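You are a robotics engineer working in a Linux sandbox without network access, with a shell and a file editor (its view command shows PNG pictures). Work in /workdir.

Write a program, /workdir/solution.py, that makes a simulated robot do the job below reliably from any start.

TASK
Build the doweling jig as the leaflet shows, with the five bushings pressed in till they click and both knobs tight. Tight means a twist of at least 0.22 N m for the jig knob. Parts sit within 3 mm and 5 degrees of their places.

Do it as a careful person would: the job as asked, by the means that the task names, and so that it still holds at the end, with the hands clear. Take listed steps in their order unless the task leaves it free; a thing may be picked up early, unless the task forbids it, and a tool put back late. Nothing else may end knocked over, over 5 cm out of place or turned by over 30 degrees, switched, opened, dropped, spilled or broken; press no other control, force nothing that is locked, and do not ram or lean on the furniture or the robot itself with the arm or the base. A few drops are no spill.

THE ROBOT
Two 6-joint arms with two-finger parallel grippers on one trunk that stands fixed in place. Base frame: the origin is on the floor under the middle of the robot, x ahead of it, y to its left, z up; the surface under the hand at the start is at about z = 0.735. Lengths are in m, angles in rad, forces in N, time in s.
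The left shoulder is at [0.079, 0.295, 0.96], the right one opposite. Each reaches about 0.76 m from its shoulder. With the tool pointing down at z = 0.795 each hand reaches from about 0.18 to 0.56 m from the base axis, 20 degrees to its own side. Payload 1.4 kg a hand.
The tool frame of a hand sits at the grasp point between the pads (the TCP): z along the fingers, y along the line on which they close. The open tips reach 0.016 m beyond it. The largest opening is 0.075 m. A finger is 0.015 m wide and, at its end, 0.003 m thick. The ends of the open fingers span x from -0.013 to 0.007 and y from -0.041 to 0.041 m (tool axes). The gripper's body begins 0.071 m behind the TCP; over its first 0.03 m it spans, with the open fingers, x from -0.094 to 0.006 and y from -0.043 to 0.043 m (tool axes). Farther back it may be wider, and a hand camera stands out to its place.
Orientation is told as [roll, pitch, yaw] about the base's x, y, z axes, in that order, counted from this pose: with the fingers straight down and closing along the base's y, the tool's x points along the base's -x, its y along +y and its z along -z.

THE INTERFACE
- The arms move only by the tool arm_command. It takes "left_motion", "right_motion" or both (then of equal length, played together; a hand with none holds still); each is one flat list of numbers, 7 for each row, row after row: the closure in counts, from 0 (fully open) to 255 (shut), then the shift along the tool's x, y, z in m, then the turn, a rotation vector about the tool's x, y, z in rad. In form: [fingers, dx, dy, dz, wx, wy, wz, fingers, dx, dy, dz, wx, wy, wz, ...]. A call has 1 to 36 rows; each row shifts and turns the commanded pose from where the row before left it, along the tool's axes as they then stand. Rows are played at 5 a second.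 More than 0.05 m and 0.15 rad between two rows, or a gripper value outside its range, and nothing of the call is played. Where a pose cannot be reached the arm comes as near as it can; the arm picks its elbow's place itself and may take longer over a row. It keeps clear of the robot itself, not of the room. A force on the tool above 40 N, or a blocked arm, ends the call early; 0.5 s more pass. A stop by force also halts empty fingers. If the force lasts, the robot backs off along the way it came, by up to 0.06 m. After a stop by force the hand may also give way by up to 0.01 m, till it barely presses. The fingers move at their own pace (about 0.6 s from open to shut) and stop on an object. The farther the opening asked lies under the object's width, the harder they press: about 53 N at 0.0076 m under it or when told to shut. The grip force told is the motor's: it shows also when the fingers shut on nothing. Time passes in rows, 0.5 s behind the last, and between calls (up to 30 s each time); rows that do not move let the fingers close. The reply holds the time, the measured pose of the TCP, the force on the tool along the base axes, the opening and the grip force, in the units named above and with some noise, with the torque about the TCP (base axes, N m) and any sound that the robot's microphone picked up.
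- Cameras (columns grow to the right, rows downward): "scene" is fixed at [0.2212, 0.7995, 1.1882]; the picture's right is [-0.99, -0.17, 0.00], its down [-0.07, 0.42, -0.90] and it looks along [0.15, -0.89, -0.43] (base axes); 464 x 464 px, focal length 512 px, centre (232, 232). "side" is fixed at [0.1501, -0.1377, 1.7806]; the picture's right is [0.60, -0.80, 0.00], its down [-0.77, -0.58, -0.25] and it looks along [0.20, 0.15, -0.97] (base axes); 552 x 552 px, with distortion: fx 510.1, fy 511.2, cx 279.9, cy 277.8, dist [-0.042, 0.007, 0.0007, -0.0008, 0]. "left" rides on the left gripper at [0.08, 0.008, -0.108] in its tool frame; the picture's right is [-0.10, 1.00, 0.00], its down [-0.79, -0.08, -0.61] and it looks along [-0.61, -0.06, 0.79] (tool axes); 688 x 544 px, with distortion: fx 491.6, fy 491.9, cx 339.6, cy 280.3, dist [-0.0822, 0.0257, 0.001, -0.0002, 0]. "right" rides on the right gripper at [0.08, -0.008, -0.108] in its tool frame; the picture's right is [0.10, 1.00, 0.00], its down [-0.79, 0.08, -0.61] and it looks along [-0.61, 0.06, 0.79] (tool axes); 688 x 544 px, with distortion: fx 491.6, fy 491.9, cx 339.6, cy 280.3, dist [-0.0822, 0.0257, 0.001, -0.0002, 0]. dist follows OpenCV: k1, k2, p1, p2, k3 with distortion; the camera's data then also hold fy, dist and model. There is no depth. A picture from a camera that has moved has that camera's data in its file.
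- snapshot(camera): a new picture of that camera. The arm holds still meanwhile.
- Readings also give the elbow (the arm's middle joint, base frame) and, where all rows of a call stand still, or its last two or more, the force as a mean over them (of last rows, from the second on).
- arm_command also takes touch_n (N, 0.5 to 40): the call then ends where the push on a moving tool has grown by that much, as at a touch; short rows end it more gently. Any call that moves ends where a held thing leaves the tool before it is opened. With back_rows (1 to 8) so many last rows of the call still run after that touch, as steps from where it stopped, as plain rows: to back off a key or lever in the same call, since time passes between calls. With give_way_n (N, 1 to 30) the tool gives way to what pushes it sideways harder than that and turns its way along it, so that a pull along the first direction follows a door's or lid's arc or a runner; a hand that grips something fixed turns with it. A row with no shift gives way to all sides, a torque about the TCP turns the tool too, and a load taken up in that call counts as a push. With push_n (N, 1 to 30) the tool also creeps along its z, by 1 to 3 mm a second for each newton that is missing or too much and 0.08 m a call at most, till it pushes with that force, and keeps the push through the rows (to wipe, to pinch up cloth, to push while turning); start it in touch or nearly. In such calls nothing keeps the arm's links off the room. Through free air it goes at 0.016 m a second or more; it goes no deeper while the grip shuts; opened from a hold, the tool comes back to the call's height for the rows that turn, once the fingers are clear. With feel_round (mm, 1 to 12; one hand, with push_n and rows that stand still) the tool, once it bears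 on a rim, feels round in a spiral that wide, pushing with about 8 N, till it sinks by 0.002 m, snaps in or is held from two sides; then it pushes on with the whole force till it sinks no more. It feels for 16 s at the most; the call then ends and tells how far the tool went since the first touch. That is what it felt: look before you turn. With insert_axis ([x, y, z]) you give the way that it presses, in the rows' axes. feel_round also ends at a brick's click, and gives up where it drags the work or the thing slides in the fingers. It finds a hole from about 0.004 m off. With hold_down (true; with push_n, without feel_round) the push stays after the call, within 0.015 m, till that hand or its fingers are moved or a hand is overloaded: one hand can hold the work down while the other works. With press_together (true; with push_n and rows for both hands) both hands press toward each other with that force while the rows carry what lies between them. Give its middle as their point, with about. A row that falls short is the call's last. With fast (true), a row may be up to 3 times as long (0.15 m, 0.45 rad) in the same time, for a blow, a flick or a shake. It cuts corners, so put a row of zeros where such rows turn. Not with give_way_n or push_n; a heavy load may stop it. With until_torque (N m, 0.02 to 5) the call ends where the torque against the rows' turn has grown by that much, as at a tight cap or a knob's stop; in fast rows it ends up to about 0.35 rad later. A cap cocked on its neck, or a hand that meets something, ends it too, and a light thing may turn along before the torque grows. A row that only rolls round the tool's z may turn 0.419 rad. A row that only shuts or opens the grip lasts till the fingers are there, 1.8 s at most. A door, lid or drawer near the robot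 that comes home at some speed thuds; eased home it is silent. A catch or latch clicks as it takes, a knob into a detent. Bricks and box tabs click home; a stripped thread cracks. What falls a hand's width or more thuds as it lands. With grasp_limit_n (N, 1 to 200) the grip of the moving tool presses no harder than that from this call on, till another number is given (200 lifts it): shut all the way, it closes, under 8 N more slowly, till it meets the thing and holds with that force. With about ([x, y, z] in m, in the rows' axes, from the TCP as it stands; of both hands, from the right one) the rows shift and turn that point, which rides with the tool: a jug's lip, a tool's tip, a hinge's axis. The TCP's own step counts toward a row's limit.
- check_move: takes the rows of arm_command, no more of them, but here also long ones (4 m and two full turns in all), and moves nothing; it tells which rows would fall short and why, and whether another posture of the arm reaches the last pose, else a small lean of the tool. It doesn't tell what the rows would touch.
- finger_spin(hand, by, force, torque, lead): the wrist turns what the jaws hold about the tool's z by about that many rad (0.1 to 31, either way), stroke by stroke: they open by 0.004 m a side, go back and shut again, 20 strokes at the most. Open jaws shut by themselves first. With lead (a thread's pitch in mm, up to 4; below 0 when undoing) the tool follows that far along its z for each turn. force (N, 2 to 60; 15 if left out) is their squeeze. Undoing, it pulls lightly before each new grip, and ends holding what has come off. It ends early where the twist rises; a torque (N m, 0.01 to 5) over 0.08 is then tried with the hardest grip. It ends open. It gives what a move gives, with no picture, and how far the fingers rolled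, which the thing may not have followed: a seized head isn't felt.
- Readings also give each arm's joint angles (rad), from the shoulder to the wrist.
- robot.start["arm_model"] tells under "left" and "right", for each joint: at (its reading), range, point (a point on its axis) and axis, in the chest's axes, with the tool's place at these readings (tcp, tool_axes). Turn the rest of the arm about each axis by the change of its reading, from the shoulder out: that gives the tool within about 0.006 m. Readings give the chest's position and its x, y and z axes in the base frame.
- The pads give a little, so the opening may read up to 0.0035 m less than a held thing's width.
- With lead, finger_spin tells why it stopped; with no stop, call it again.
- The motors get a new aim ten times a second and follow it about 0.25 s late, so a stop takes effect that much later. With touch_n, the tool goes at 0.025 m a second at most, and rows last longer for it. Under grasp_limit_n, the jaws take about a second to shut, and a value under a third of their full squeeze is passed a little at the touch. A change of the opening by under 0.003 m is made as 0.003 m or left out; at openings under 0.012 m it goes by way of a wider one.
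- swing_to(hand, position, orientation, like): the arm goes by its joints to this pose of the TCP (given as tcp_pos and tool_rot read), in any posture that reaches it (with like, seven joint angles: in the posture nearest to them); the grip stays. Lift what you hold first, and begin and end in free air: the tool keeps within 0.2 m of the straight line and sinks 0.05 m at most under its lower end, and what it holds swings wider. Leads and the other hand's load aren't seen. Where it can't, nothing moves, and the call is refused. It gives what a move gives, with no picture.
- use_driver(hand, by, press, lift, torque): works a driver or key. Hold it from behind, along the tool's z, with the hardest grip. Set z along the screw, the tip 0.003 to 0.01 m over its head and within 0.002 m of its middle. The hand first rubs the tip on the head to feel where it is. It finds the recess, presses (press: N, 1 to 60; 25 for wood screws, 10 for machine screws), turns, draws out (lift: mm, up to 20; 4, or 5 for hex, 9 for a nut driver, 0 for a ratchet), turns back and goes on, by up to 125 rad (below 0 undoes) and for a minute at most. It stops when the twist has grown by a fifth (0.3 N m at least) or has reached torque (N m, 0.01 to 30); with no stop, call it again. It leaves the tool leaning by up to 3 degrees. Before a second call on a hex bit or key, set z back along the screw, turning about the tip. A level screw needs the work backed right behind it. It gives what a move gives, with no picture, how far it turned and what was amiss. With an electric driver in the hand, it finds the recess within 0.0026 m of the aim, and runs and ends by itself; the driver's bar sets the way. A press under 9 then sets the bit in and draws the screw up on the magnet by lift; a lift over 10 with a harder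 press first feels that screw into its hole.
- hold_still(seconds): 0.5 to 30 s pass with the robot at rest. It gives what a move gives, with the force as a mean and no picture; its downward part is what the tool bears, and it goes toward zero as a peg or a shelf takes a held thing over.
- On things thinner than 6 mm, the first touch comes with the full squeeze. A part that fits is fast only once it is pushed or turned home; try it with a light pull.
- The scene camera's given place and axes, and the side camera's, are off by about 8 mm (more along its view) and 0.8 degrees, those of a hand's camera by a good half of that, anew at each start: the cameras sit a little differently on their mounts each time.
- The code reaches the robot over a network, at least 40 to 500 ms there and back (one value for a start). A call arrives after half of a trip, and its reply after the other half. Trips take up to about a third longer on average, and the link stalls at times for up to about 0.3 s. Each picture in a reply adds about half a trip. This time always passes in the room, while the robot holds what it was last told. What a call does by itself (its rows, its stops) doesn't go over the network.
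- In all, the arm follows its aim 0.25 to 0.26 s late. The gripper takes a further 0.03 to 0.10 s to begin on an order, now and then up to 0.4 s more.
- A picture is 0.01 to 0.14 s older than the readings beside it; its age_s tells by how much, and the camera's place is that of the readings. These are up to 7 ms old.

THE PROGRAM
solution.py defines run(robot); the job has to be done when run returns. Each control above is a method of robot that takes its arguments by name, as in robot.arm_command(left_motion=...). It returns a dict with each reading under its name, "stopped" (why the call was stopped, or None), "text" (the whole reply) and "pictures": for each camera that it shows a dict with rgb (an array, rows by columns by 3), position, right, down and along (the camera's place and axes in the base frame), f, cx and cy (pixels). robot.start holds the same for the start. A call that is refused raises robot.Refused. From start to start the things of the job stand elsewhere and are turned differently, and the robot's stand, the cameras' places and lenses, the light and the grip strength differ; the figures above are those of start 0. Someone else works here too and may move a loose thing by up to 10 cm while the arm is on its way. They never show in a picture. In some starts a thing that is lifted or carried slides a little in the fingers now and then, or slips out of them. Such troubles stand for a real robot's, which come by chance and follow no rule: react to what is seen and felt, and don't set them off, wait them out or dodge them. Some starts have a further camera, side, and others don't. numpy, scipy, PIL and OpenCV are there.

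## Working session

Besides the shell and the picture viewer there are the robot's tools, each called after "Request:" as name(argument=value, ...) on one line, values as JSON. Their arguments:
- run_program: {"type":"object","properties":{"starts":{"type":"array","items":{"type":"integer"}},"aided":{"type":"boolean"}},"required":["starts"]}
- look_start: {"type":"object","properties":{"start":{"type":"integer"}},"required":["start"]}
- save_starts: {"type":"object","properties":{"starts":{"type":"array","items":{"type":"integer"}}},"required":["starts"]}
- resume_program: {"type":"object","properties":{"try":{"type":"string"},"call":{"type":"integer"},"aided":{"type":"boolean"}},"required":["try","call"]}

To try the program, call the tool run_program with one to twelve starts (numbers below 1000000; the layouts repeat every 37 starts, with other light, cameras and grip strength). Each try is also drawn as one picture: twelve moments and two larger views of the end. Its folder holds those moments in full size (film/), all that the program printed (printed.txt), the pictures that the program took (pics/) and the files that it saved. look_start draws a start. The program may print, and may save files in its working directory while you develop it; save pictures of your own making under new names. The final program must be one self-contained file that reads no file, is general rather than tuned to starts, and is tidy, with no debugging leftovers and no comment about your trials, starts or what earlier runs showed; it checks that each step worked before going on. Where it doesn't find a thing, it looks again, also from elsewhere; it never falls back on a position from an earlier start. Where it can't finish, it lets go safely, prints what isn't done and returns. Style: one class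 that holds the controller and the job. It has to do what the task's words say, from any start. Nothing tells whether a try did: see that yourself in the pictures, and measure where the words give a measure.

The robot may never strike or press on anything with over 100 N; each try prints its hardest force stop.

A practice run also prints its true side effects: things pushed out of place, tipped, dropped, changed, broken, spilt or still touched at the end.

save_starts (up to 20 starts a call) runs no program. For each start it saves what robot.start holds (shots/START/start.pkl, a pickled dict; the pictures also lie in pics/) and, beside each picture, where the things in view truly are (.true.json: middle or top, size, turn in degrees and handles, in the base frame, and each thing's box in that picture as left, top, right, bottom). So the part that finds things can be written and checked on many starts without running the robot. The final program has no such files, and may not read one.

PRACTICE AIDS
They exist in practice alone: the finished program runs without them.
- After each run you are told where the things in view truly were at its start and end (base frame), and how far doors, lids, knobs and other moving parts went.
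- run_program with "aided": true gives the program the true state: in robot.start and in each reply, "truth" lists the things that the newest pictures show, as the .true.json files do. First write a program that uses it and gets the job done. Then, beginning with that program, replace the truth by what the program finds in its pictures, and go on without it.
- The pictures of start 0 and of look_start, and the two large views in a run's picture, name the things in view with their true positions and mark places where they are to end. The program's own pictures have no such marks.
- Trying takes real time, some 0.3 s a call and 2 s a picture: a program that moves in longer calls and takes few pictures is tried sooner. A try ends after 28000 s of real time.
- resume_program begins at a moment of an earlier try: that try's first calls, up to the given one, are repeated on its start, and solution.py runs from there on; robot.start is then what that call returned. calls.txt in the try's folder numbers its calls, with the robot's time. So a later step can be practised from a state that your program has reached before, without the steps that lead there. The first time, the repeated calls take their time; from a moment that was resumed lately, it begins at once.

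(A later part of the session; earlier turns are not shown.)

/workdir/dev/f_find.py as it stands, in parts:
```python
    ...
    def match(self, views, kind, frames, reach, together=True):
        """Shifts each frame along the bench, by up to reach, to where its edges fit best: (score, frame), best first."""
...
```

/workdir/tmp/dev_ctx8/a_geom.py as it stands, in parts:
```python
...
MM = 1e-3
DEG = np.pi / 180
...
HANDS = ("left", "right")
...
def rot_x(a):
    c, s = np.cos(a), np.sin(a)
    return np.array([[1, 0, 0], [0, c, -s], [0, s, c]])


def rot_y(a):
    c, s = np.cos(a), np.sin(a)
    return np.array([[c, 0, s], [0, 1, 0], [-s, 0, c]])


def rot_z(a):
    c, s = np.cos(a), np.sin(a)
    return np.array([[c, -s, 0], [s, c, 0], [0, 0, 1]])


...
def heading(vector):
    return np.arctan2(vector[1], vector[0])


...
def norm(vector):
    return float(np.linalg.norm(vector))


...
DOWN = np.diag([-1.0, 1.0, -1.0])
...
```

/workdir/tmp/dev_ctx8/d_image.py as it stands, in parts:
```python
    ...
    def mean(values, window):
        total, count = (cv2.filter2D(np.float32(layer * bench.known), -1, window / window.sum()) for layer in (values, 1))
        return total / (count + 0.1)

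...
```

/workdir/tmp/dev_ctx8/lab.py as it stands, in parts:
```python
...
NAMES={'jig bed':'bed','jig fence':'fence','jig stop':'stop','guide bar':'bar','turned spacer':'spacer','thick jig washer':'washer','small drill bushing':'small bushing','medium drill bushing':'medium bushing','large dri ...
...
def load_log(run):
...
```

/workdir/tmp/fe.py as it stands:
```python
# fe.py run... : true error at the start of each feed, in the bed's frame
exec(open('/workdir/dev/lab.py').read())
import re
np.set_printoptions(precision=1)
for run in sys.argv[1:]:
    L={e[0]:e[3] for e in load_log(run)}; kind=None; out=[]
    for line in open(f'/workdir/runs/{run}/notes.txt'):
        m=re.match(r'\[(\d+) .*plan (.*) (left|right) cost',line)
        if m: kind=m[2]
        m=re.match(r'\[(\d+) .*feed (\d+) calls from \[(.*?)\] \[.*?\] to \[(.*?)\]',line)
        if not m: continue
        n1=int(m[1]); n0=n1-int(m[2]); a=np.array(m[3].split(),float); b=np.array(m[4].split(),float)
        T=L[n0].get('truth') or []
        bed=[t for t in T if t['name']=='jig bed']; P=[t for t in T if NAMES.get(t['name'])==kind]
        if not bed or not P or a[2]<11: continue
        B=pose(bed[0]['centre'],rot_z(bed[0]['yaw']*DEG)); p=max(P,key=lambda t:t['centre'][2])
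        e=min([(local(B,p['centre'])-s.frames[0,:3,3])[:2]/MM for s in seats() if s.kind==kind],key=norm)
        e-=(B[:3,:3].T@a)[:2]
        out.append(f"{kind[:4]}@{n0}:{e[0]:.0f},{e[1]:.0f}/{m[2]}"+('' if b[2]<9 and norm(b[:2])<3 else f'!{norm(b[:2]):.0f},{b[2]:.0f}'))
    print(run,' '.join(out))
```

```bash
cd /workdir && grep -v "sight" runs/021_start11/notes.txt | tail -32 | cut -c1-260; echo; grep "found\|plan" runs/021_start11/notes.txt | cut -c1-200
```

```text
[531 908s]   feed 17 calls from [-0.45  0.01 19.9 ] [-0.1   0.25 -0.11] to [ 0.18  7.79 15.86] [2.3, -2.3, 2.7] TRUE [0.421, -0.181, 0.84] y-61.0 t0
[531 908s]    track large bushing bias [-1.13  0.98] 19.0 18.3 S(1.7,7.0)15.7 16.8 S(-2.6,5.8)16.2 S(1.3,10.5)15.7 S(3.2,3.6)16.0 S(-0.8,3.8)16.0 S(2.3,7.9)15.8 S(4.0,6.1)15.8 S(-1.7,3.3)16.0 S(0.1,7.8)15.9
[548 927s]   feed 4 calls from [-0.    0.48 21.8 ] [0.1  0.05 0.01] to [ 1.55 -1.35  6.84] [0.1, -0.1, 0.3] TRUE [0.423, -0.19, 0.831] y-62.0 t1
[548 927s]    track large bushing bias [0. 0.] 17.5 14.4 10.0 6.8
[559 947s]   press 8 [3.4, 1.2, 8.1] [-0.   -1.1  -0.72] lean 0
[560 948s]   press 16 [1.1, -0.3, 15.9] [-0.4  -1.69 -2.22] lean 0
[561 949s]   ! arm_command None ['heard: snap']
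[561 949s]   press 22 [0.8, -0.1, 20.1] [ 0.02 -1.98 -3.92] lean 0
[562 950s] == checkpoint medium bushing
[562 950s] plan medium bushing left cost 3.1 stage [0.36 0.13] lean 1>80 roll 0 aslant 0 6s
[566 963s]   refind medium bushing 0.73 TRUE [0.368, 0.139, 0.744] y-29.0 t79
[572 971s]   picked medium bushing width 18.4/20 51.5
[578 978s]   feed 3 calls from [ 0.8  -0.57  8.87] [-0.03 -0.02  0.11] to [ 0.22  0.54 -0.28] [-0.6, 0.4, 0.9] TRUE [0.371, 0.13, 0.744] y-3.0 t79
[578 978s]    track medium bushing bias [0. 0.] 5.3 1.1 -0.3
[581 982s] plan medium bushing right cost 1.6 stage False lean 34>45 roll 0 aslant 0 1s
[585 993s]   refind medium bushing 0.78 TRUE [0.371, 0.128, 0.744] y-45.0 t79
[591 1001s]   picked medium bushing width 18.4/20 51.7
[615 1046s]   feed 12 calls from [ 0.22 -0.41 18.55] [0.05 0.06 0.16] to [-1.29 -1.7   8.54] [1.6, 1.9, 4.5] TRUE [0.42, -0.223, 0.835] y-107.0 t0
[615 1046s]    track medium bushing bias [1.46 0.33] 17.5 14.3 10.6 S(-0.8,-2.0)9.4 S(-1.6,-0.5)9.4 S(-0.7,0.7)10.3 S(-0.8,-2.1)9.1 S(-2.4,-1.3)8.6 S(-0.5,0.8)9.2 S(0.1,-1.5)9.2 S(-1.4,-1.9)8.5
[628 1063s]   press 8 [1.8, -0.6, 7.6] [-1.34 -1.07 -1.62] lean 0
[629 1064s]   press 16 [-0.1, 0.0, 13.7] [-2.12 -2.05 -2.71] lean 0
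[630 1066s]   press 22 [-0.1, -0.8, 18.8] [-2.61 -1.84 -3.4 ] lean 0
[631 1067s]   ! arm_command None ['heard: snap']
[631 1067s]   press 27 [0.2, -0.5, 23.2] [-4.32 -2.02 -6.17] lean 0
[632 1068s] == checkpoint small bushing
[632 1068s] MISHAP no hand can bring the small bushing to its place
[634 1071s] MISHAP no hand can bring the small bushing to its place
[634 1071s] MISHAP no hand can bring the small bushing to its place
[634 1071s] MISHAP no hand can bring the small bushing to its place
[634 1071s] MISHAP no hand can bring the small bushing to its place
[634 1071s] MISHAP no hand can bring the small bushing to its place
[634 1071s] MISHAP no hand can bring the small bushing to its place

[18 21s]   found bar 1.2 [ 300.78 -187.02  734.94]
[18 21s]   found holder 1.31 [472.21  41.86 735.  ]
[18 21s]   found fence 1.71 [ 548.07 -148.43  735.  ]
[18 21s]   found small bushing 0.6 [524.12  -3.58 743.29]
[18 21s]   found large bushing 1.03 [597.55  84.79 751.95]
[18 21s]   found stop 1.38 [ 511.21 -387.14  735.  ]
[18 21s]   found small bushing 0.88 [309.99  87.18 743.27]
[18 21s]   found spacer 1.45 [351.21   5.5  735.  ]
[18 21s]   found knob 1.4 [ 392.64 -414.79  735.  ]
[18 21s]   found spacer 1.31 [388.36  89.71 735.  ]
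[18 21s]   found medium bushing 0.64 [294.04  12.02 744.78]
[18 21s]   found washer 1.05 [ 464.94 -483.39  735.01]
[18 21s]   found medium bushing 0.69 [358.04 139.17 744.79]
[18 21s]   found washer 1.22 [ 367.92 -464.59  735.03]
[18 21s]   found knob 1.09 [ 230.71 -236.86  735.  ]
[18 21s] plan stop right cost 0.2 stage False lean 20>20 roll 0 aslant 0 1s
[53 98s] plan fence right cost 0.8 stage False lean 25>25 roll 0 aslant 0 2s
[67 125s]   found fence 0.72 [ 504.64 -246.57  735.  ]
[67 125s] plan fence right cost 0.6 stage False lean 25>25 roll 0 aslant 0 3s
[139 243s] plan spacer right cost 0.0 stage False lean 0>0 roll 0 aslant 0 2s
[233 425s] plan spacer right cost 0.1 stage False lean 10>10 roll 0 aslant 0 1s
[309 545s] plan bar right cost 0.0 stage False lean 0>0 roll 0 aslant 0 1s
[379 660s] plan small bushing left cost 2.7 stage [0.36 0.06] lean 1>80 roll 0 aslant 0 3s
[399 690s] plan small bushing right cost 1.2 stage False lean 29>50 roll 0 aslant 0 1s
[439 754s] plan medium bushing left cost 2.1 stage False lean 29>50 roll 0 aslant 0 2s
[490 839s] plan large bushing left cost 2.8 stage False lean 35>35 roll 0 aslant 0 0s
[562 950s] plan medium bushing left cost 3.1 stage [0.36 0.13] lean 1>80 roll 0 aslant 0 6s
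[581 982s] plan medium bushing right cost 1.6 stage False lean 34>45 roll 0 aslant 0 1s
```

```bash
cd /workdir && awk -F'[][ ]' '$2>=630 && $2<=965' runs/021_start19/notes.txt | grep -v "sight \(bed\|spacer\|stop\|bar\)" | cut -c1-240
```

```text
[630 1028s]   sight washer 0.72 in tool [-0.27  0.3  -0.35] [0.01 0.05 0.  ]
[631 1031s] == checkpoint knob
[631 1031s] plan knob right cost 0.2 stage False lean 20>20 roll 0 aslant 0 1s
[634 1036s]   sight knob 0.77 in tool [-0.15  0.02  0.06] [-0.3  -0.04 -0.9 ]
[634 1036s]   refind knob 1.2 TRUE [0.371, -0.393, 0.748] y-125.0 t0
[643 1048s]   picked knob width 38.9/38 50.6
[646 1053s]   sight knob 0.73 in tool [0.35 0.11 0.02] [0.15 0.17 0.2 ]
[646 1053s]   sight knob 0.72 in tool [0.33 0.1  0.03] [ 0.35 -0.05  0.49]
[649 1057s]   sight knob 0.74 in tool [ 0.4   0.09 -0.04] [0.24 0.2  0.19]
[656 1066s]   feed 5 calls from [-0.09  0.54 11.25] [0.16 0.33 0.06] to [-1.25 -0.41  9.53] [1.5, 2.0, 2.1] TRUE [0.483, -0.032, 0.857] y-133.0 t0
[656 1066s]    track knob bias [-1.35  0.65] 9.7 9.5
[659 1072s]   stroke 120/120 F3 [0.02] [(0.79, -96.0), (0.857, 108.0)]
[661 1075s]   ! arm_command None ['heard: thud']
[663 1076s]   sight knob 0.16 in tool [0. 0. 0.] [0. 0. 0.]
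[667 1083s]   look_at [ 0.48 -0.03  0.85] 0.08 ['right']
[667 1083s]   sight knob 0.14 in tool [0. 0. 0.] [0. 0. 0.]
[670 1093s]   look_at [ 0.48 -0.03  0.85] 0.08 ['right']
[670 1093s]   sight knob 0.18 in tool [0. 0. 0.] [0. 0. 0.]
[673 1096s]   look_at [ 0.48 -0.03  0.85] 0.08 ['right']
[673 1096s]   sight knob 0.23 in tool [0. 0. 0.] [0. 0. 0.]
[673 1096s] MISHAP the knob did not stay at its place
[676 1100s]   look_at [ 0.48 -0.03  0.73] 0.2 ['right']
[676 1100s]    sightings [0.44 0.19] [('knob', 0.45), ('knob', 0.4), ('knob', 0.39)]
[676 1100s]    sightings [0.26 0.01] [('knob', 0.25), ('knob', 0.2), ('knob', 0.18)]
[680 1112s]   look_at [0.43 0.18 0.73] 0.1 ['left']
[680 1112s]    sightings [0.43 0.18] [('knob', 0.68), ('knob', 0.47), ('knob', 0.4)]
[680 1112s]   found knob 0.68 [433.29 184.57 735.  ]
[680 1112s] plan knob right cost 0.2 stage False lean 20>20 roll 0 aslant 0 1s
[684 1121s]   sight knob 0.84 in tool [-0.09  0.03  0.13] [-0.41 -0.04 -1.06]
[684 1121s]   refind knob 1.24 TRUE [0.477, -0.421, 0.748] y-66.0 t0
[691 1131s]   picked knob width 38.9/38 50.4
[694 1136s]   sight knob 0.74 in tool [-0.35  0.1  -0.01] [0.13 0.11 0.28]
[698 1140s]   sight knob 0.73 in tool [-0.38  0.11  0.04] [0.17 0.1  0.25]
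[698 1140s]   sight knob 0.75 in tool [-0.58  0.1   0.27] [ 0.12 -0.14  0.43]
[705 1150s]   feed 4 calls from [-0.19 -0.61  9.91] [-0.16 -0.22  0.02] to [0.57 0.54 8.29] [-0.8, -0.5, -0.5] TRUE [0.487, -0.031, 0.858] y-49.0 t1
[705 1150s]    track knob bias [0.86 1.23] 12.3 8.3
[708 1156s]   stroke 125/126 F3 [0.08] [(0.79, -96.0), (0.855, -174.0)]
[712 1160s]   sight knob 0.81 in tool [-0.14  0.34  0.66] [ 1.37 -0.03  3.59]
[715 1168s]   sight knob 0.79 in tool [-0.28 -0.21 -0.72] [0.13 0.08 0.67]
[720 1180s]   stroke 173/174 F0 [0.02] [(0.79, -96.0), (0.854, 15.0)]
[726 1194s]   stroke 173/174 F0 [0.04] [(0.79, -96.0), (0.854, -158.0)]
[732 1209s]   stroke 173/174 F0 [0.07] [(0.79, -96.0), (0.853, 29.0)]
[738 1224s]   stroke 173/174 F0 [0.0] [(0.79, -96.0), (0.853, -143.0)]
[740 1226s]   sight knob 0.82 in tool [0.22 0.01 0.91] [-0.23 -0.04 -0.68]
[745 1240s]   stroke 173/174 F0 [0.03] [(0.79, -96.0), (0.852, 45.0)]
[751 1254s]   stroke 171/174 F0 [0.04] [(0.79, -96.0), (0.851, -125.0)]
[757 1269s]   stroke 173/174 F0 [0.09] [(0.79, -96.0), (0.851, 61.0)]
[759 1270s]   sight knob 0.87 in tool [-0.05 -0.    0.06] [-0.49 -0.04 -1.43]
[764 1284s]   stroke 173/174 F0 [0.06] [(0.79, -96.0), (0.85, -112.0)]
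[774 1304s]   stroke 173/174 F12 [0.05, 0.07, 0.02, 0.02] [(0.79, -96.0), (0.85, 76.0)]
[784 1324s]   stroke 173/174 F12 [0.09, 0.08, -0.01, 0.03] [(0.79, -96.0), (0.849, -94.0)]
[786 1325s]   sight knob 0.84 in tool [-0.05  0.02  0.16] [-1.12 -0.04 -3.37]
[796 1346s]   stroke 172/174 F12 [0.1, 0.1, 0.01, 0.03] [(0.79, -96.0), (0.848, 93.0)]
[805 1363s]   ! arm_command stopped in row 5 (right hand): the torque grew by the amount asked; the commanded pose is now the measured one ['stopped in row 5 (right hand): the torque grew by the amount asked; the commanded pose is now the m
[806 1364s]   stroke 157/174 F12 [0.04, 0.08, 0.11, np.float64(0.24000000000000002)] [(0.79, -96.0), (0.848, -65.0)]
[808 1366s]   sight knob 0.88 in tool [0.31 0.12 0.46] [ 0.77 -0.05  2.08]
[819 1385s]   stroke 17/45 F22 [0.02, 0.2, 0.27, 0.29, 0.39, 0.39, 0.52] [(0.79, -96.0), (0.848, -77.0)]
[821 1386s]   sight knob 0.69 in tool [-0.13  0.12  0.2 ] [-1.54 -0.07 -4.31]
[822 1389s] == checkpoint knob
[822 1389s] plan knob right cost 2.5 stage False lean 35>35 roll 0 aslant 0 0s
[825 1394s]   refind knob 0.21 TRUE [0.447, 0.181, 0.751] y-26.0 t54
[825 1394s]   picked knob width 59.5/38 0.0
[825 1394s] MISHAP the knob is not where it was
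[831 1409s]   look_at [0.43 0.18 0.73] 0.2 ['left']
[831 1409s]    sightings [0.44 0.18] [('knob', 0.63), ('knob', 0.53), ('knob', 0.4)]
[831 1409s]   found knob 0.63 [434.79 185.71 735.  ]
[831 1409s] plan knob right cost 3.0 stage False lean 35>35 roll 0 aslant 0 0s
[835 1422s]   refind knob 0.1 TRUE [0.447, 0.181, 0.751] y-26.0 t54
[835 1422s]   picked knob width 59.5/38 0.0
[835 1422s] MISHAP the knob is not where it was
[841 1436s]   look_at [0.43 0.19 0.73] 0.2 ['left']
[841 1436s]    sightings [0.44 0.18] [('knob', 0.63), ('knob', 0.53), ('knob', 0.39)]
[841 1436s]   found knob 0.63 [434.79 185.71 735.  ]
[841 1436s] plan knob left cost 1.7 stage [0.4 0.1] lean 0>0 roll 0 aslant 0 1s
[844 1444s]   sight knob 0.54 in tool [ 0.24 -0.04 -0.05] [-0.03 -0.04  1.  ]
[844 1444s]   refind knob 0.76 TRUE [0.447, 0.181, 0.751] y-26.0 t54
[854 1457s]   picked knob width 39.1/38 50.8
[856 1458s]   sight knob 0.28 in tool [0. 0. 0.] [0. 0. 0.]
[856 1458s]   sight knob 0.55 in tool [-7.45  0.15  0.57] [  0.57 -16.78   0.39]
[856 1458s]   sight knob 0.56 in tool [-10.87   0.76   2.1 ] [ -0.66 -21.36  -0.49]
[856 1458s]   SLID [-7.45  0.15  0.57] [  0.57 -16.78   0.39] TRUE [0.414, 0.099, 0.785] y-12.0 t55
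[859 1463s]   feed 2 calls from [-1.16 -0.3   6.42] [ 0.44 -0.34  0.31] to [-0.21  0.38  0.69] [-1.2, 1.5, 0.2] TRUE [0.409, 0.097, 0.752] y-6.0 t38
[859 1463s]    track knob bias [0. 0.] 2.6 0.7
[862 1467s] plan knob right cost 0.2 stage False lean 10>10 roll 0 aslant 0 0s
[866 1478s]   refind knob 0.25 TRUE [0.406, 0.095, 0.751] y-11.0 t54
[866 1478s]   picked knob width 59.5/38 0.0
[866 1478s] MISHAP the knob is not where it was
[872 1493s]   look_at [0.39 0.1  0.73] 0.2 ['left']
[872 1493s]    sightings [0.4 0.1] [('knob', 0.64), ('knob', 0.51), ('knob', 0.38)]
[872 1493s]   found knob 0.64 [395.14  98.57 735.  ]
[872 1493s] plan knob right cost 0.2 stage False lean 20>20 roll 0 aslant 0 0s
[876 1507s]   sight knob 0.33 in tool [-0.16  0.62 -0.69] [ 0.38 -0.12  1.24]
[876 1507s]   refind knob 0.33 TRUE [0.406, 0.095, 0.751] y-11.0 t54
[882 1516s]   picked knob width 38.9/38 51.0
[885 1522s]   sight knob 0.26 in tool [0. 0. 0.] [0. 0. 0.]
[885 1522s]   sight knob 0.48 in tool [-5.4  -0.36 -0.19] [ -0.21 -28.83  -1.03]
[885 1522s]   sight knob 0.49 in tool [-6.2  -0.63  0.23] [  0.38 -29.79  -0.88]
[885 1522s]   SLID [-5.4  -0.36 -0.19] [ -0.21 -28.83  -1.03] TRUE [0.458, -0.246, 0.869] y74.0 t54
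[888 1526s]   sight knob 0.48 in tool [-0.09 -0.5  -1.14] [-0.19  0.44 -0.32]
[888 1526s]   sight knob 0.85 in tool [-9.45  0.26 -2.65] [ -0.64 -19.6    0.28]
[888 1526s]   SLID [-9.45  0.26 -2.65] [ -0.64 -19.6    0.28] TRUE [0.459, -0.241, 0.858] y81.0 t25
[891 1531s] MISHAP something is in the way of the right hand
[895 1538s]   sight knob 0.93 in tool [-0.37  0.17 -0.02] [-0.38 -0.85  0.1 ]
[898 1543s]   feed 2 calls from [-1.33 -0.21  7.53] [-0.09  0.02  0.15] to [-1.7  -1.45  0.54] [-0.9, -0.5, 2.4] TRUE [0.404, 0.095, 0.751] y-12.0 t54
[898 1543s]    track knob bias [0. 0.] 2.8 0.5
[901 1546s] plan knob right cost 0.2 stage False lean 20>20 roll 0 aslant 0 1s
[904 1549s]   sight knob 0.36 in tool [-0.07  0.16 -0.25] [ 0.19 -0.08  0.55]
[904 1549s]   refind knob 0.36 TRUE [0.403, 0.094, 0.751] y-11.0 t54
[914 1562s]   picked knob width 38.9/38 51.0
[917 1568s]   sight knob 0.24 in tool [0. 0. 0.] [0. 0. 0.]
[917 1568s]   sight knob 0.48 in tool [-5.06 -0.54  0.26] [  0.25 -28.27  -0.97]
[917 1568s]   sight knob 0.50 in tool [-9.41 -1.2   3.34] [  1.82 -32.82  -0.35]
[917 1568s]   SLID [-5.06 -0.54  0.26] [  0.25 -28.27  -0.97] TRUE [0.457, -0.245, 0.868] y73.0 t53
[920 1573s]   sight knob 0.41 in tool [-0.29 -0.51 -1.18] [-0.25  0.02 -0.32]
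[920 1573s]   sight knob 0.85 in tool [-9.77  0.32 -3.23] [ -0.86 -20.76   0.15]
[920 1573s]   SLID [-9.77  0.32 -3.23] [ -0.86 -20.76   0.15] TRUE [0.458, -0.241, 0.86] y81.0 t25
[940 1611s]   feed 15 calls from [ 0.24 -1.59  9.22] [-0.25  0.12  0.11] to [ 1.2   0.05 11.09] [-1.8, -0.4, 0.8] TRUE [0.459, -0.248, 0.857] y83.0 t9
[940 1611s]    track knob bias [-1.13  0.99] 10.8 10.6 S(0.2,1.1)10.5 S(-0.2,-1.2)10.5 S(-2.5,1.0)11.3 S(2.1,5.2)10.9 S(1.3,-0.5)11.3 S(-2.8,0.1)11.2 S(-0.8,3.6)11.2 S(1.2,0.0)11.1
[943 1614s]   sight knob 0.68 in tool [ 0.56 -0.09  0.17] [-0.34  0.3   0.44]
[943 1614s]   sight knob 0.92 in tool [1.53 0.3  2.35] [-0.78  7.1   0.67]
[943 1614s]   SLID [1.53 0.3  2.35] [-0.78  7.1   0.67] TRUE [0.46, -0.249, 0.861] y83.0 t9
[947 1618s]   sight knob 0.94 in tool [-0.01  0.04  0.08] [-0.09  0.12 -0.01]
[951 1624s]   feed 2 calls from [-0.28 -0.53 10.74] [ 0.02 -0.   -0.04] to [0.48 0.93 8.83] [-0.6, -0.9, 0.0] TRUE [0.459, -0.249, 0.857] y84.0 t2
[951 1624s]    track knob bias [0. 0.] 10.8 8.8
[954 1628s]   stroke 34/36 F3 [0.1] [(0.79, -96.0), (0.848, -77.0), (0.855, 50.0)]
[958 1632s]   sight knob 0.92 in tool [ 0.6  -0.4  -1.01] [ 0.76 -0.07 -1.91]
[961 1637s]   sight knob 0.77 in tool [-0.06 -0.16  0.33] [-0.05  0.02 -0.08]
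```

View /workdir/runs/021_start11/film.png

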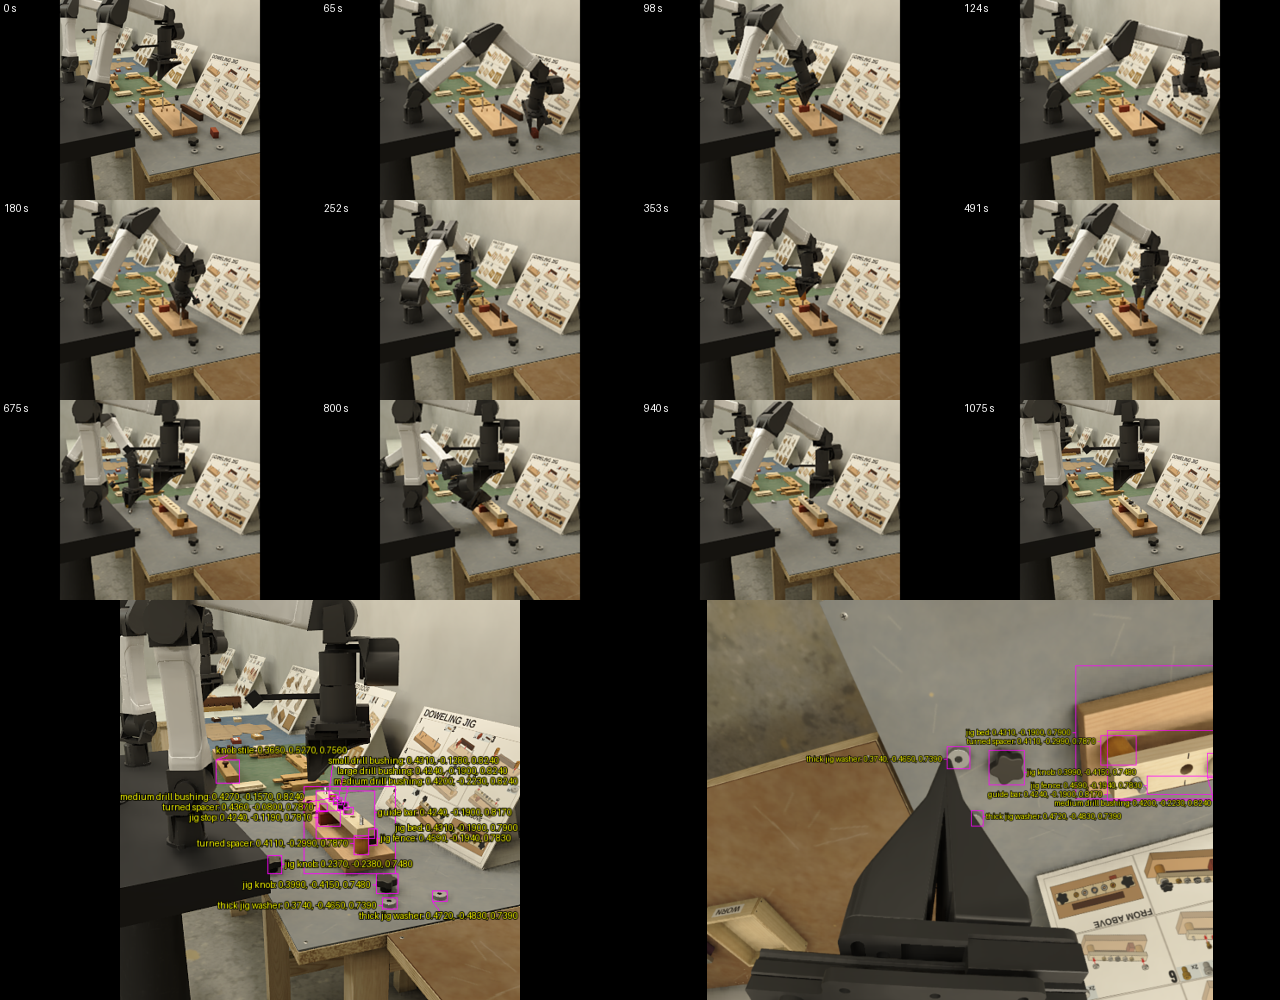

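```bash
cd /workdir && export OMP_NUM_THREADS=1; python3 tmp/fe.py 021_start11 021_start23 021_start4 021_start16 021_start18 021_start19; for s in 23 19; do awk -F'[][ ]' '$2>=50 && $2<=76' runs/021_start$s/notes.txt | cut -c1-200; done; cat tmp/tr.py; cat dev/lab.py
```

```text
021_start11 stop@39:0,-4/10 fenc@89:0,-1/11!2,12 fenc@113:0,-1/9!6,16 fenc@129:2,-0/6 spac@159:-0,-2/12!4,76 spac@181:-1,-3/48 spac@246:1,0/13!3,76 spac@271:1,0/10!7,76 spac@288:1,-0/17 bar@331:1,0/19!14,43 bar@363:-1,1/12 smal@418:0,-1/7 medi@460:1,-0/13 larg@514:-2,-0/17!8,16 larg@544:-0,-3/4 medi@603:1,0/12
021_start23 stop@41:1,-2/7 fenc@78:-0,-0/13!4,13 fenc@104:-1,-1/14!8,14 fenc@125:-0,-0/6 spac@152:1,-3/22 spac@200:4,1/13!3,77 spac@219:3,1/21!3,-0 bar@263:-0,-2/16!8,37 bar@292:1,-0/9 smal@321:1,-1/7 medi@364:1,-2/8 larg@409:4,2/12!4,4 medi@473:2,-0/5 smal@536:1,1/12!1,16 smal@555:2,0/4 wash@597:1,-2/12!5,16 wash@617:-1,-2/7 wash@654:-1,-1/10
021_start4 stop@43:1,-2/8 fenc@72:2,1/12 spac@109:-0,-2/17 spac@151:1,-2/25 bar@202:-1,-0/10 smal@263:-0,-1/12 medi@311:1,0/11!6,15 medi@333:0,-0/4 larg@373:1,-1/9 medi@420:2,-1/9 smal@485:-1,-1/13!4,6 wash@539:0,1/6 wash@564:1,0/11!3,16 wash@588:0,-1/6 knob@618:-1,-1/2
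021_start16 stop@41:1,-1/6 fenc@73:1,-0/14!10,13 fenc@99:1,-1/9 spac@132:-1,-1/40 spac@191:-1,-2/19 bar@236:-1,-1/11 smal@285:-0,-1/6 medi@322:1,-2/7 larg@391:1,-1/13 medi@453:0,0/7 smal@512:-1,-1/7 wash@549:-1,-0/13!1,17 wash@574:-1,-0/13!3,3 wash@606:-1,-0/7 knob@640:-0,-2/7!1,9
021_start18 stop@42:1,-3/11 fenc@80:1,0/4 spac@117:0,-1/21 spac@159:-1,0/28!4,-0 bar@215:-0,-0/19!2,20 bar@248:0,0/18 smal@310:1,-1/14!8,17 smal@336:-1,-1/7 medi@400:1,-1/7 larg@435:0,-1/13!3,6 medi@498:-1,0/14 smal@572:-1,-1/6 wash@609:0,0/8 wash@636:2,-1/11!4,17 wash@657:2,-1/6!4,0 knob@688:1,-2/4 knob@882:1,0/4
021_start19 stop@39:-0,-3/9 fenc@83:2,0/15!4,13 fenc@111:1,-1/5 spac@143:1,-2/17 spac@186:2,0/20 bar@231:1,-2/14 smal@269:1,-1/6 medi@324:1,-1/8 larg@366:-1,-2/6 medi@430:1,-1/17!5,8 medi@458:0,-2/12 smal@519:1,-2/15!6,16 smal@543:1,-2/6 wash@582:-0,2/14 wash@621:-0,-2/6 knob@651:1,0/5!1,10
[51 103s]   sight bed 0.86 in tool [-0.43  0.17 -0.07] [-0.03 -0.06  0.02]
[51 103s]   sight stop 0.93 in tool [-0.96  0.18 -0.  ] [-0.03 -0.    0.01]
[52 105s] == checkpoint fence
[52 105s] plan fence right cost 2.1 stage False lean 26>25 roll 6 aslant 0 3s
[55 113s]   sight fence 0.95 in tool [ 0.23 -0.11 -1.89] [ 0.11 -0.04  0.07]
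[55 113s]   refind fence 1.03 TRUE [0.554, -0.01, 0.751] y90.0 t0
[60 121s]   picked fence width 28.2/20 0.1
[60 121s] MISHAP the hand did not get to the fence
[62 124s] plan fence left cost 3.0 stage False lean 31>30 roll 6 aslant 0 2s
[66 135s]   sight fence 0.92 in tool [ 0.41  0.31 -1.8 ] [-0.28  0.04 -0.25]
[66 135s]   refind fence 0.89 TRUE [0.555, -0.01, 0.751] y91.0 t0
[72 144s]   picked fence width 19.3/20 53.1
[75 148s]   sight fence 0.94 in tool [-2.8   0.05 -0.41] [-0.14  0.06 -0.23]
[75 148s]   sight bed 0.88 in tool [-1.69  1.93 -0.4 ] [-0.38  0.04 -0.  ]
[75 148s]   sight stop 0.92 in tool [-0.07 -0.91  0.05] [-0.1  -0.03 -0.26]
[51 95s]   sight bed 0.85 in tool [-0.6   0.01 -0.26] [-0.05 -0.1  -0.04]
[51 95s]   sight stop 0.91 in tool [-1.01 -0.03  0.04] [-0.01  0.03  0.06]
[52 97s] == checkpoint fence
[52 97s] plan fence right cost 1.4 stage False lean 26>25 roll 6 aslant 0 1s
[55 104s]   sight fence 0.93 in tool [-0.06 -0.63  0.02] [0.27 0.09 0.58]
[55 104s]   refind fence 0.69 TRUE [0.583, -0.152, 0.751] y-96.0 t0
[61 112s]   picked fence width 28.4/20 0.1
[61 112s] MISHAP the hand did not get to the fence
[63 114s] plan fence right cost 2.4 stage False lean 12>10 roll 6 aslant 0 2s
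[66 124s]   sight fence 0.85 in tool [0.02 0.06 0.17] [ 0.43  0.2  -0.07]
[66 124s]   refind fence 1.31 TRUE [0.583, -0.152, 0.751] y-96.0 t0
[75 136s]   picked fence width 19.4/20 50.9
# tr.py run hand n0 n1 name... : lead, force and truth per call
exec(open('/workdir/dev/lab.py').read())
run,hand,a,b=sys.argv[1],sys.argv[2],int(sys.argv[3]),int(sys.argv[4]); L=load_log(run)
def rt(o): r,p,y=o[hand+'_tool_rot']; return pose(o[hand+'_tcp_pos'],rot_z(y)@rot_y(p)@rot_x(r)@DOWN)
C=rt(L[0][3]); np.set_printoptions(precision=1)
for n,call,kw,o in L[1:]:
    if call!='arm_command': continue
    rows=np.reshape(kw.get(hand+'_motion',[]),(-1,7))
    for r in rows: C=C@pose(r[1:4],rot(r[4:]))
    t=twist_between(rt(o),C)
    if a<=n<=b and len(rows):
        s=''
        for k in sys.argv[5:]:
            T=[x for x in o.get('truth') or [] if k in x['name']]
            if T: x=min(T,key=lambda x:norm(x['centre']-rt(o)[:3,3])); s+=f" {k} {(np.array(x['centre'])*1000).astype(int)} t{x['tilt']}"
        print(n,len(rows),rt(o)[:3,3]/MM,'lead',t[:3]/MM,'F',o[hand+'_force'],'w',round(o[hand+'_gripper_width']/MM,1),s)
    if len(rows) and (o['stopped'] or 'out of reach' in o['text']): C=rt(o)
import sys,pickle,time,glob,os
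D='/workdir/dev/'
FILES=sorted(glob.glob(D+'[a-m]_*.py'))
exec(compile(''.join(open(f).read() for f in FILES),'sol','exec'))
np.set_printoptions(precision=2,suppress=True,linewidth=170)
TRUTH=pickle.load(open('/workdir/tmp/T.pkl','rb'))
NAMES={'jig bed':'bed','jig fence':'fence','jig stop':'stop','guide bar':'bar','turned spacer':'spacer','thick jig washer':'washer','small drill bushing':'small bushing','medium drill bushing':'medium bushing','large drill bushing':'large bushing','jig knob':'knob','bushing holder':'holder'}
def fake(start): return JigBuilder(Record(start=start))
def load_view(J,l):
    h=l['hand']; J.reading=dict(J.reading); J.reading.update({h+'_tcp_pos':l['p'],h+'_tool_rot':l['rpy'],h+'_gripper_width':l['w']})
    return J.make_view(h,l['pic'])
def overlay(J,view,sc=1,parts=None,flip=True):
    im=cv2.resize(view.rgb,None,fx=sc,fy=sc,interpolation=cv2.INTER_CUBIC)[...,::-1].copy()
    for p in parts or (J.parts+[new_part('fingers',np.eye(4),view.hand)]*(view.width>0.07)):
        e=J.visible_edges(view,p)[:2]
        if len(e[0])==0: continue
        for u in trace(view,J.camera(view),J.where(p,view),*e)[1]:
            cv2.circle(im,tuple(int(k) for k in np.round((u+0.5)*sc-0.5).clip(-9,1e4)),int(sc>2),(255,0,0),-1)
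    return im[::-1,::-1].copy() if flip else im
def sheet(ims,cols,out='/workdir/tmp/m.png'):
    H=max(i.shape[0] for i in ims);W=max(i.shape[1] for i in ims)
    ims=[np.pad(i,((0,H-i.shape[0]),(0,W-i.shape[1]),(0,0))) for i in ims]
    while len(ims)%cols: ims.append(ims[0]*0)
    cv2.imwrite(out,np.vstack([np.hstack(ims[i:i+cols]) for i in range(0,len(ims),cols)]))
def load_log(run):
    out=[]; f=open(f'/workdir/runs/{run}/log.pkl','rb')
    files=sorted([g for g in glob.glob(f'/workdir/runs/{run}/pics/*.png') if g.endswith(('left.png','right.png'))],key=lambda g:(int(os.path.basename(g).split('_')[0]),g))
    while True:
        try: out.append(pickle.load(f))
        except EOFError: break
    shots=[e for e in out if e[1]=='snapshot' and e[2]['camera'] in HANDS]
    for e,g in zip(shots[::-1],files[::-1]): e[3]['pictures'][e[2]['camera']]['file']=g
    for h,g in zip(HANDS,files):
        if h in out[0][3]['pictures']: out[0][3]['pictures'][h]['file']=g
    return out
def with_rgb(o):
    o=dict(o); o['pictures']={k:dict(p,rgb=cv2.imread(p['file'])[...,::-1].copy()) for k,p in o['pictures'].items() if 'file' in p}; return o
def survey_views(run,count=12):
    L=load_log(run); J=fake(with_rgb(L[0][3])); V=[]
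    for n,name,kw,o in L[1:]:
        if name=='snapshot':
            h=kw['camera']; V.append(J.make_view(h,with_rgb(o)['pictures'][h]))
            if len(V)==count: break
        elif 'left_tcp_pos' in o: J.reading=o
    return J,V
def truth_frame(t):
    k=NAMES[t['name']]; c=np.array(t['centre']); yaw=t['yaw']*DEG
    if k=='stop': yaw+=np.pi/2
    if 'bushing' in k: return shifted(pose(axes=rot_z(yaw+np.pi))@RESTS[k][0].frame,(*c[:2],0))
    return pose((*c[:2],TABLE),rot_z(yaw))
def truth_scene(s):
    J=fake(pickle.load(open('/workdir/shots/6/start.pkl','rb')))
    for t in TRUTH[s]:
        k=NAMES.get(t['name'])
        if k=='bed': J.bed.frame=truth_frame(t)
        elif k: J.add(new_part(k,truth_frame(t)),on_bench(.001,.01))
    J.bench_area=cv2.convexHull(np.array([p.frame[:2,3] for p in J.parts],np.float32))
    J.span=min(p.frame[1,3] for p in J.parts),max(p.frame[1,3] for p in J.parts)
    return J
def load_state(run,n):
    st,v=pickle.load(open(f'/workdir/runs/{run}/view{n:03d}.pkl','rb')); J=JigBuilder.__new__(JigBuilder); vars(J).update(pickle.loads(st))
    for p in J.parts: p.shape=SHAPES.get(p.kind,p.shape)
    view=Record(**v,fields={},free=np.ones(v['rgb'].shape[:2],np.uint8),tones=develop(dict(rgb=v['rgb'],f=500,cx=0,cy=0)).tones); J.mask_gripper(view)
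    return J,view
def crop(J,view,point,half=50,sc=4,parts=None):
    c=project(view,J.camera(view),point); im=overlay(J,view,sc,parts,False) if parts!=[] else cv2.resize(view.rgb[...,::-1].copy(),None,fx=sc,fy=sc,interpolation=cv2.INTER_CUBIC)
    return cv2.getRectSubPix(im,(2*half*sc,2*half*sc),tuple(float(k) for k in np.clip(c,0,(687,543))*sc))[::-1,::-1].copy()
def unpack(item):
    J=JigBuilder.__new__(JigBuilder); vars(J).update(pickle.loads(item[0])); V=[]
    for p in J.parts: p.shape=SHAPES.get(p.kind,p.shape)
    for v in item[1]:
        view=Record(**v,fields={},free=np.ones(v['rgb'].shape[:2],np.uint8),tones=develop(dict(rgb=v['rgb'],f=500,cx=0,cy=0)).tones); J.mask_gripper(view); view.unexplained=J.unexplained(view); V.append(view)
    return J,V,item[2]
```

```bash
cd /workdir && export OMP_NUM_THREADS=1; python3 tmp/tr.py 021_start23 right 52 62 fence; python3 tmp/tr.py 021_start19 right 52 63 fence;  python3 tmp/tr.py 021_start19 right 650 662 knob
```

```text
52 3 [422.2 -19.  823.8] lead [1.5 1.2 5. ] F [-0.4, 0.7, -0.7] w 28.2  fence [554 -10 751] t0
53 20 [554.5 -30.5 813.6] lead [-0.2 -1.7 -6.7] F [0.6, 1.1, 0.0] w 42.1  fence [554 -10 751] t0
54 3 [555.6 -32.5 791.3] lead [-1.6 -1.2 -6.2] F [3.3, 1.0, 0.3] w 42.1  fence [554 -10 751] t0
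56 3 [555.3 -32.3 769.8] lead [-1.2  0.8 -4.9] F [-2.9, -1.0, 0.4] w 28.2  fence [554 -10 751] t0
57 2 [556.  -30.  769.8] lead [-1.5  0.4 -3.6] F [-1.8, -0.7, 0.3] w 28.2  fence [554 -10 751] t0
58 4 [553.7 -30.7 759.2] lead [0.5 0.8 0.3] F [3.3, 0.9, -0.1] w 28.2  fence [554 -10 751] t0
59 3 [554.4 -30.9 760.8] lead [1.7 1.5 2.6] F [-1.3, 0.2, -0.4] w 28.2  fence [554 -10 751] t0
60 2 [558.1 -29.1 768.8] lead [-0.7  0.3 -3.2] F [-2.1, -1.8, 0.7] w 28.2  fence [555 -10 751] t0
61 2 [559.  -30.2 769.6] lead [-0.9  1.1 -0.8] F [-3.4, -1.7, 0.1] w 28.2  fence [555 -10 751] t0
62 3 [556.7 -30.8 794.3] lead [1.3 1.4 4.5] F [-0.5, -0.9, -0.4] w 28.2  fence [555 -10 751] t0
52 3 [471.6 -67.1 823.8] lead [1.8 0.9 3.8] F [-0.3, 0.1, -0.6] w 28.4  fence [ 583 -152  751] t0
53 17 [ 582.9 -173.7  811.4] lead [-0.9 -0.7 -3.5] F [1.3, 0.2, 1.2] w 42.4  fence [ 583 -152  751] t0
54 3 [ 580.8 -174.   794.2] lead [ 0.3 -1.1 -4.8] F [0.2, 0.8, 0.6] w 42.4  fence [ 583 -152  751] t0
56 2 [ 580.3 -173.9  784.9] lead [ 1.6 -0.6 -2.2] F [-0.8, 0.0, 0.5] w 28.4  fence [ 583 -152  751] t0
57 2 [ 583.6 -172.9  773.8] lead [-0.4 -1.  -5.6] F [0.0, -0.6, 1.3] w 28.4  fence [ 583 -152  751] t0
58 2 [ 581.7 -173.1  769.3] lead [-0.4 -1.2 -4.4] F [-3.7, 0.6, -0.7] w 28.4  fence [ 583 -152  751] t0
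59 4 [ 580.6 -174.   760.9] lead [ 0.6 -0.5 -2.9] F [-1.4, -1.5, -0.3] w 28.4  fence [ 583 -152  751] t0
60 2 [ 582.6 -173.2  761.2] lead [-0.3 -0.6 -1.6] F [1.0, -1.3, -0.6] w 28.4  fence [ 583 -152  751] t0
61 2 [ 579.7 -174.   758.2] lead [1.6 0.1 2.6] F [0.0, -0.6, -1.0] w 28.4  fence [ 583 -152  751] t0
62 2 [ 579.2 -173.8  757.9] lead [ 0.5 -0.2  0.3] F [1.0, 0.2, -0.3] w 28.4  fence [ 583 -152  751] t0
63 3 [ 577.4 -174.6  784.3] lead [2.1 0.5 3.9] F [-1.2, 0.3, -1.0] w 28.4  fence [ 583 -152  751] t0
650 2 [486.5 -28.8 875.4] lead [ 0.4  4.3 -1.3] F [-1.5, -1.0, -0.8] w 38.9  knob [486 -32 860] t0
651 2 [485.8 -27.9 874.9] lead [ 0.3  3.9 -1.6] F [-1.8, -0.2, -0.9] w 38.9  knob [485 -31 859] t0
652 2 [485.  -26.9 872.8] lead [-0.4  3.1  0.3] F [4.2, 2.4, 0.3] w 38.9  knob [485 -31 856] t1
653 2 [485.1 -27.2 872.5] lead [-1.2  2.6  2.5] F [1.6, 0.3, 0.6] w 38.9  knob [485 -30 856] t0
654 2 [484.2 -27.6 874.5] lead [-1.1  2.5  2.7] F [1.6, -0.7, 0.0] w 38.9  knob [484 -31 858] t1
655 2 [482.9 -27.7 873.4] lead [0.4 2.5 0.8] F [2.5, 0.6, 0.0] w 38.9  knob [483 -32 857] t0
656 2 [483.2 -28.  873.2] lead [ 0.1  2.9 -2. ] F [1.5, 2.0, 2.1] w 38.9  knob [483 -32 857] t0
657 1 [483.8 -30.2 872.4] lead [ -6.6  -2.  -11.3] F [-0.2, -0.8, 2.5] w 38.9  knob [483 -32 857] t0
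658 19 [481.  -25.5 872.6] lead [ -3.6   0.4 -10.5] F [-0.2, -0.8, 0.2] w 38.9  knob [482 -30 857] t1
659 2 [481.6 -26.5 873.5] lead [-0.6  1.  -0.9] F [1.4, 1.2, -0.1] w 38.9  knob [482 -30 857] t1
660 2 [482.1 -27.3 873.3] lead [-0.5  0.8  0.2] F [0.3, 1.4, -0.3] w 38.9  knob [482 -30 857] t1
661 2 [481.2 -27.7 871.8] lead [0.4 1.2 1.7] F [1.3, 1.4, -0.1] w 43.9  knob [435 159 761] t103
662 2 [480.7 -28.2 871.8] lead [0.9 1.7 1.7] F [-1.6, -0.7, -0.7] w 49.9  knob [447 181 751] t54
```

```bash
cd /workdir && export OMP_NUM_THREADS=1; cat > tmp/fe2.py <<'E'
# true aiming error at feed start, in tool-heading axes (toward camera, sideways)
exec(open('/workdir/dev/lab.py').read())
import re
R=[]
for run in sys.argv[1:]:
    LL=load_log(run); L={e[0]:e[3] for e in LL}; kind=None
    fn=f'/workdir/runs/{run}/notes.txt'
    if not os.path.exists(fn): fn=f'/workdir/runs/{run}/printed.txt'
    for line in open(fn):
        m=re.match(r'\[(\d+) .*plan (.*) (left|right) cost',line)
        if m: kind,hand=m[2],m[3]
        m=re.match(r'\[(\d+) .*feed (\d+) calls from \[(.*?)\] \[.*?\] to \[(.*?)\]',line)
        if not m: continue
        n1=int(m[1]); n0=n1-int(m[2]); a=np.array(m[3].split(),float)
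        T=L[n0].get('truth') or []
        bed=[t for t in T if t['name']=='jig bed']; P=[t for t in T if NAMES.get(t['name'])==kind]
        if not bed or not P or a[2]<9.5 or hand+'_tcp_pos' not in L[n0]: continue
        p=max(P,key=lambda t:t['centre'][2])
        if p['centre'][2]<.78: continue
        # the same part, seated, with the bed at the same pose
        ref=None
        for n in sorted(L):
            if n>n1+2 and L[n].get('truth'):
                TT=L[n]['truth']; b=[t for t in TT if t['name']=='jig bed']; Q=[t for t in TT if NAMES.get(t['name'])==kind and norm(np.subtract(t['centre'],p['centre'])[:2])<.008 and t['centre'][2]<p['centre'][2]-.002]
                zs={'stop':.781,'fence':.783,'spacer':.787,'bar':.817,'washer':.831,'knob':.855}.get(kind,.827)
                Q=[q for q in Q if q['centre'][2]<=zs+.0005]
                if b and Q:
                    if b[0]['yaw']==bed[0]['yaw'] and norm(np.subtract(b[0]['centre'],bed[0]['centre']))<.0015: ref=Q[0]
                    break
        if ref is None: continue
        e=np.subtract(p['centre'],ref['centre'])/MM-a
        z0={'stop':.781,'fence':.783,'spacer':.787,'bar':.817,'washer':.831,'knob':.848}.get(kind,.824); e[2]=(p['centre'][2]-z0)/MM-a[2]
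        r,pi,y=L[n0][hand+'_tool_rot']; ax=rot_z(y)@rot_y(pi)@rot_x(r)@DOWN; d=ax@(0.08,0,-0.12); h=heading(d)
        R.append((kind[-7:],hand,*(rot_z(-h)@e),*e[:2],np.arctan2(d[2],norm(d[:2]))/DEG))
for k in sorted({r[0] for r in R})+['all']:
  for hand in HANDS:
    A=np.array([r[2:] for r in R if k in(r[0],'all') and r[1]==hand])
    if len(A): print(f'{k:8s}',hand,len(A),'mean tocam,side,z | x,y, elev',A.mean(0),'sd',A.std(0))
E
python3 tmp/fe2.py $(ls runs | grep "^0\(17\|18\|19\|21\)")
```

```text
bar      right 27 mean tocam,side,z | x,y, elev [-0.01 -0.35  0.23 -0.18  0.25 54.9 ] sd [1.12 0.67 0.5  0.75 1.09 6.57]
bushing  left 40 mean tocam,side,z | x,y, elev [-0.85  0.23 -0.13 -0.25 -1.22 37.9 ] sd [ 2.59  0.96  2.35  1.5   2.15 37.64]
bushing  right 72 mean tocam,side,z | x,y, elev [ 0.29  0.08 -0.3   0.07 -0.2  66.84] sd [ 1.14  0.81  1.65  0.82  1.15 22.65]
fence    left 2 mean tocam,side,z | x,y, elev [ 0.25 -0.8   0.68  0.82  0.18 27.63] sd [0.23 0.13 0.15 0.11 0.24 0.08]
fence    right 28 mean tocam,side,z | x,y, elev [ 0.25  0.18  0.31  0.24 -0.2  41.93] sd [ 0.98  0.75  0.71  0.68  1.03 13.85]
knob     right 18 mean tocam,side,z | x,y, elev [ 0.63 -0.05  0.11 -0.25 -0.23 53.18] sd [ 0.93  0.78  0.84  0.79  1.05 15.29]
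spacer   left 18 mean tocam,side,z | x,y, elev [ 0.77  0.31  0.77 -0.48 -0.01 45.34] sd [ 0.77  0.71  0.73  0.9   0.87 18.54]
spacer   right 40 mean tocam,side,z | x,y, elev [ 0.32  0.15  0.41 -0.3   0.57 45.05] sd [ 1.36  0.58  0.9   0.75  1.16 17.95]
stop     right 19 mean tocam,side,z | x,y, elev [ 0.61  0.38 -0.05 -0.63 -0.33 35.02] sd [0.89 0.65 0.61 0.86 0.69 3.64]
washer   left 1 mean tocam,side,z | x,y, elev [ 2.04  0.33  0.55 -1.83  0.96 16.88] sd [0. 0. 0. 0. 0. 0.]
washer   right 27 mean tocam,side,z | x,y, elev [ 0.79  0.18  0.76 -0.21 -0.35 51.89] sd [ 1.01  0.88  0.78  0.96  1.17 14.33]
all      left 61 mean tocam,side,z | x,y, elev [-0.29  0.22  0.17 -0.31 -0.78 39.42] sd [ 2.29  0.89  1.99  1.34  1.9  32.48]
all      right 231 mean tocam,side,z | x,y, elev [ 0.37  0.08  0.14 -0.12 -0.04 53.22] sd [ 1.14  0.77  1.17  0.84  1.14 20.  ]
```

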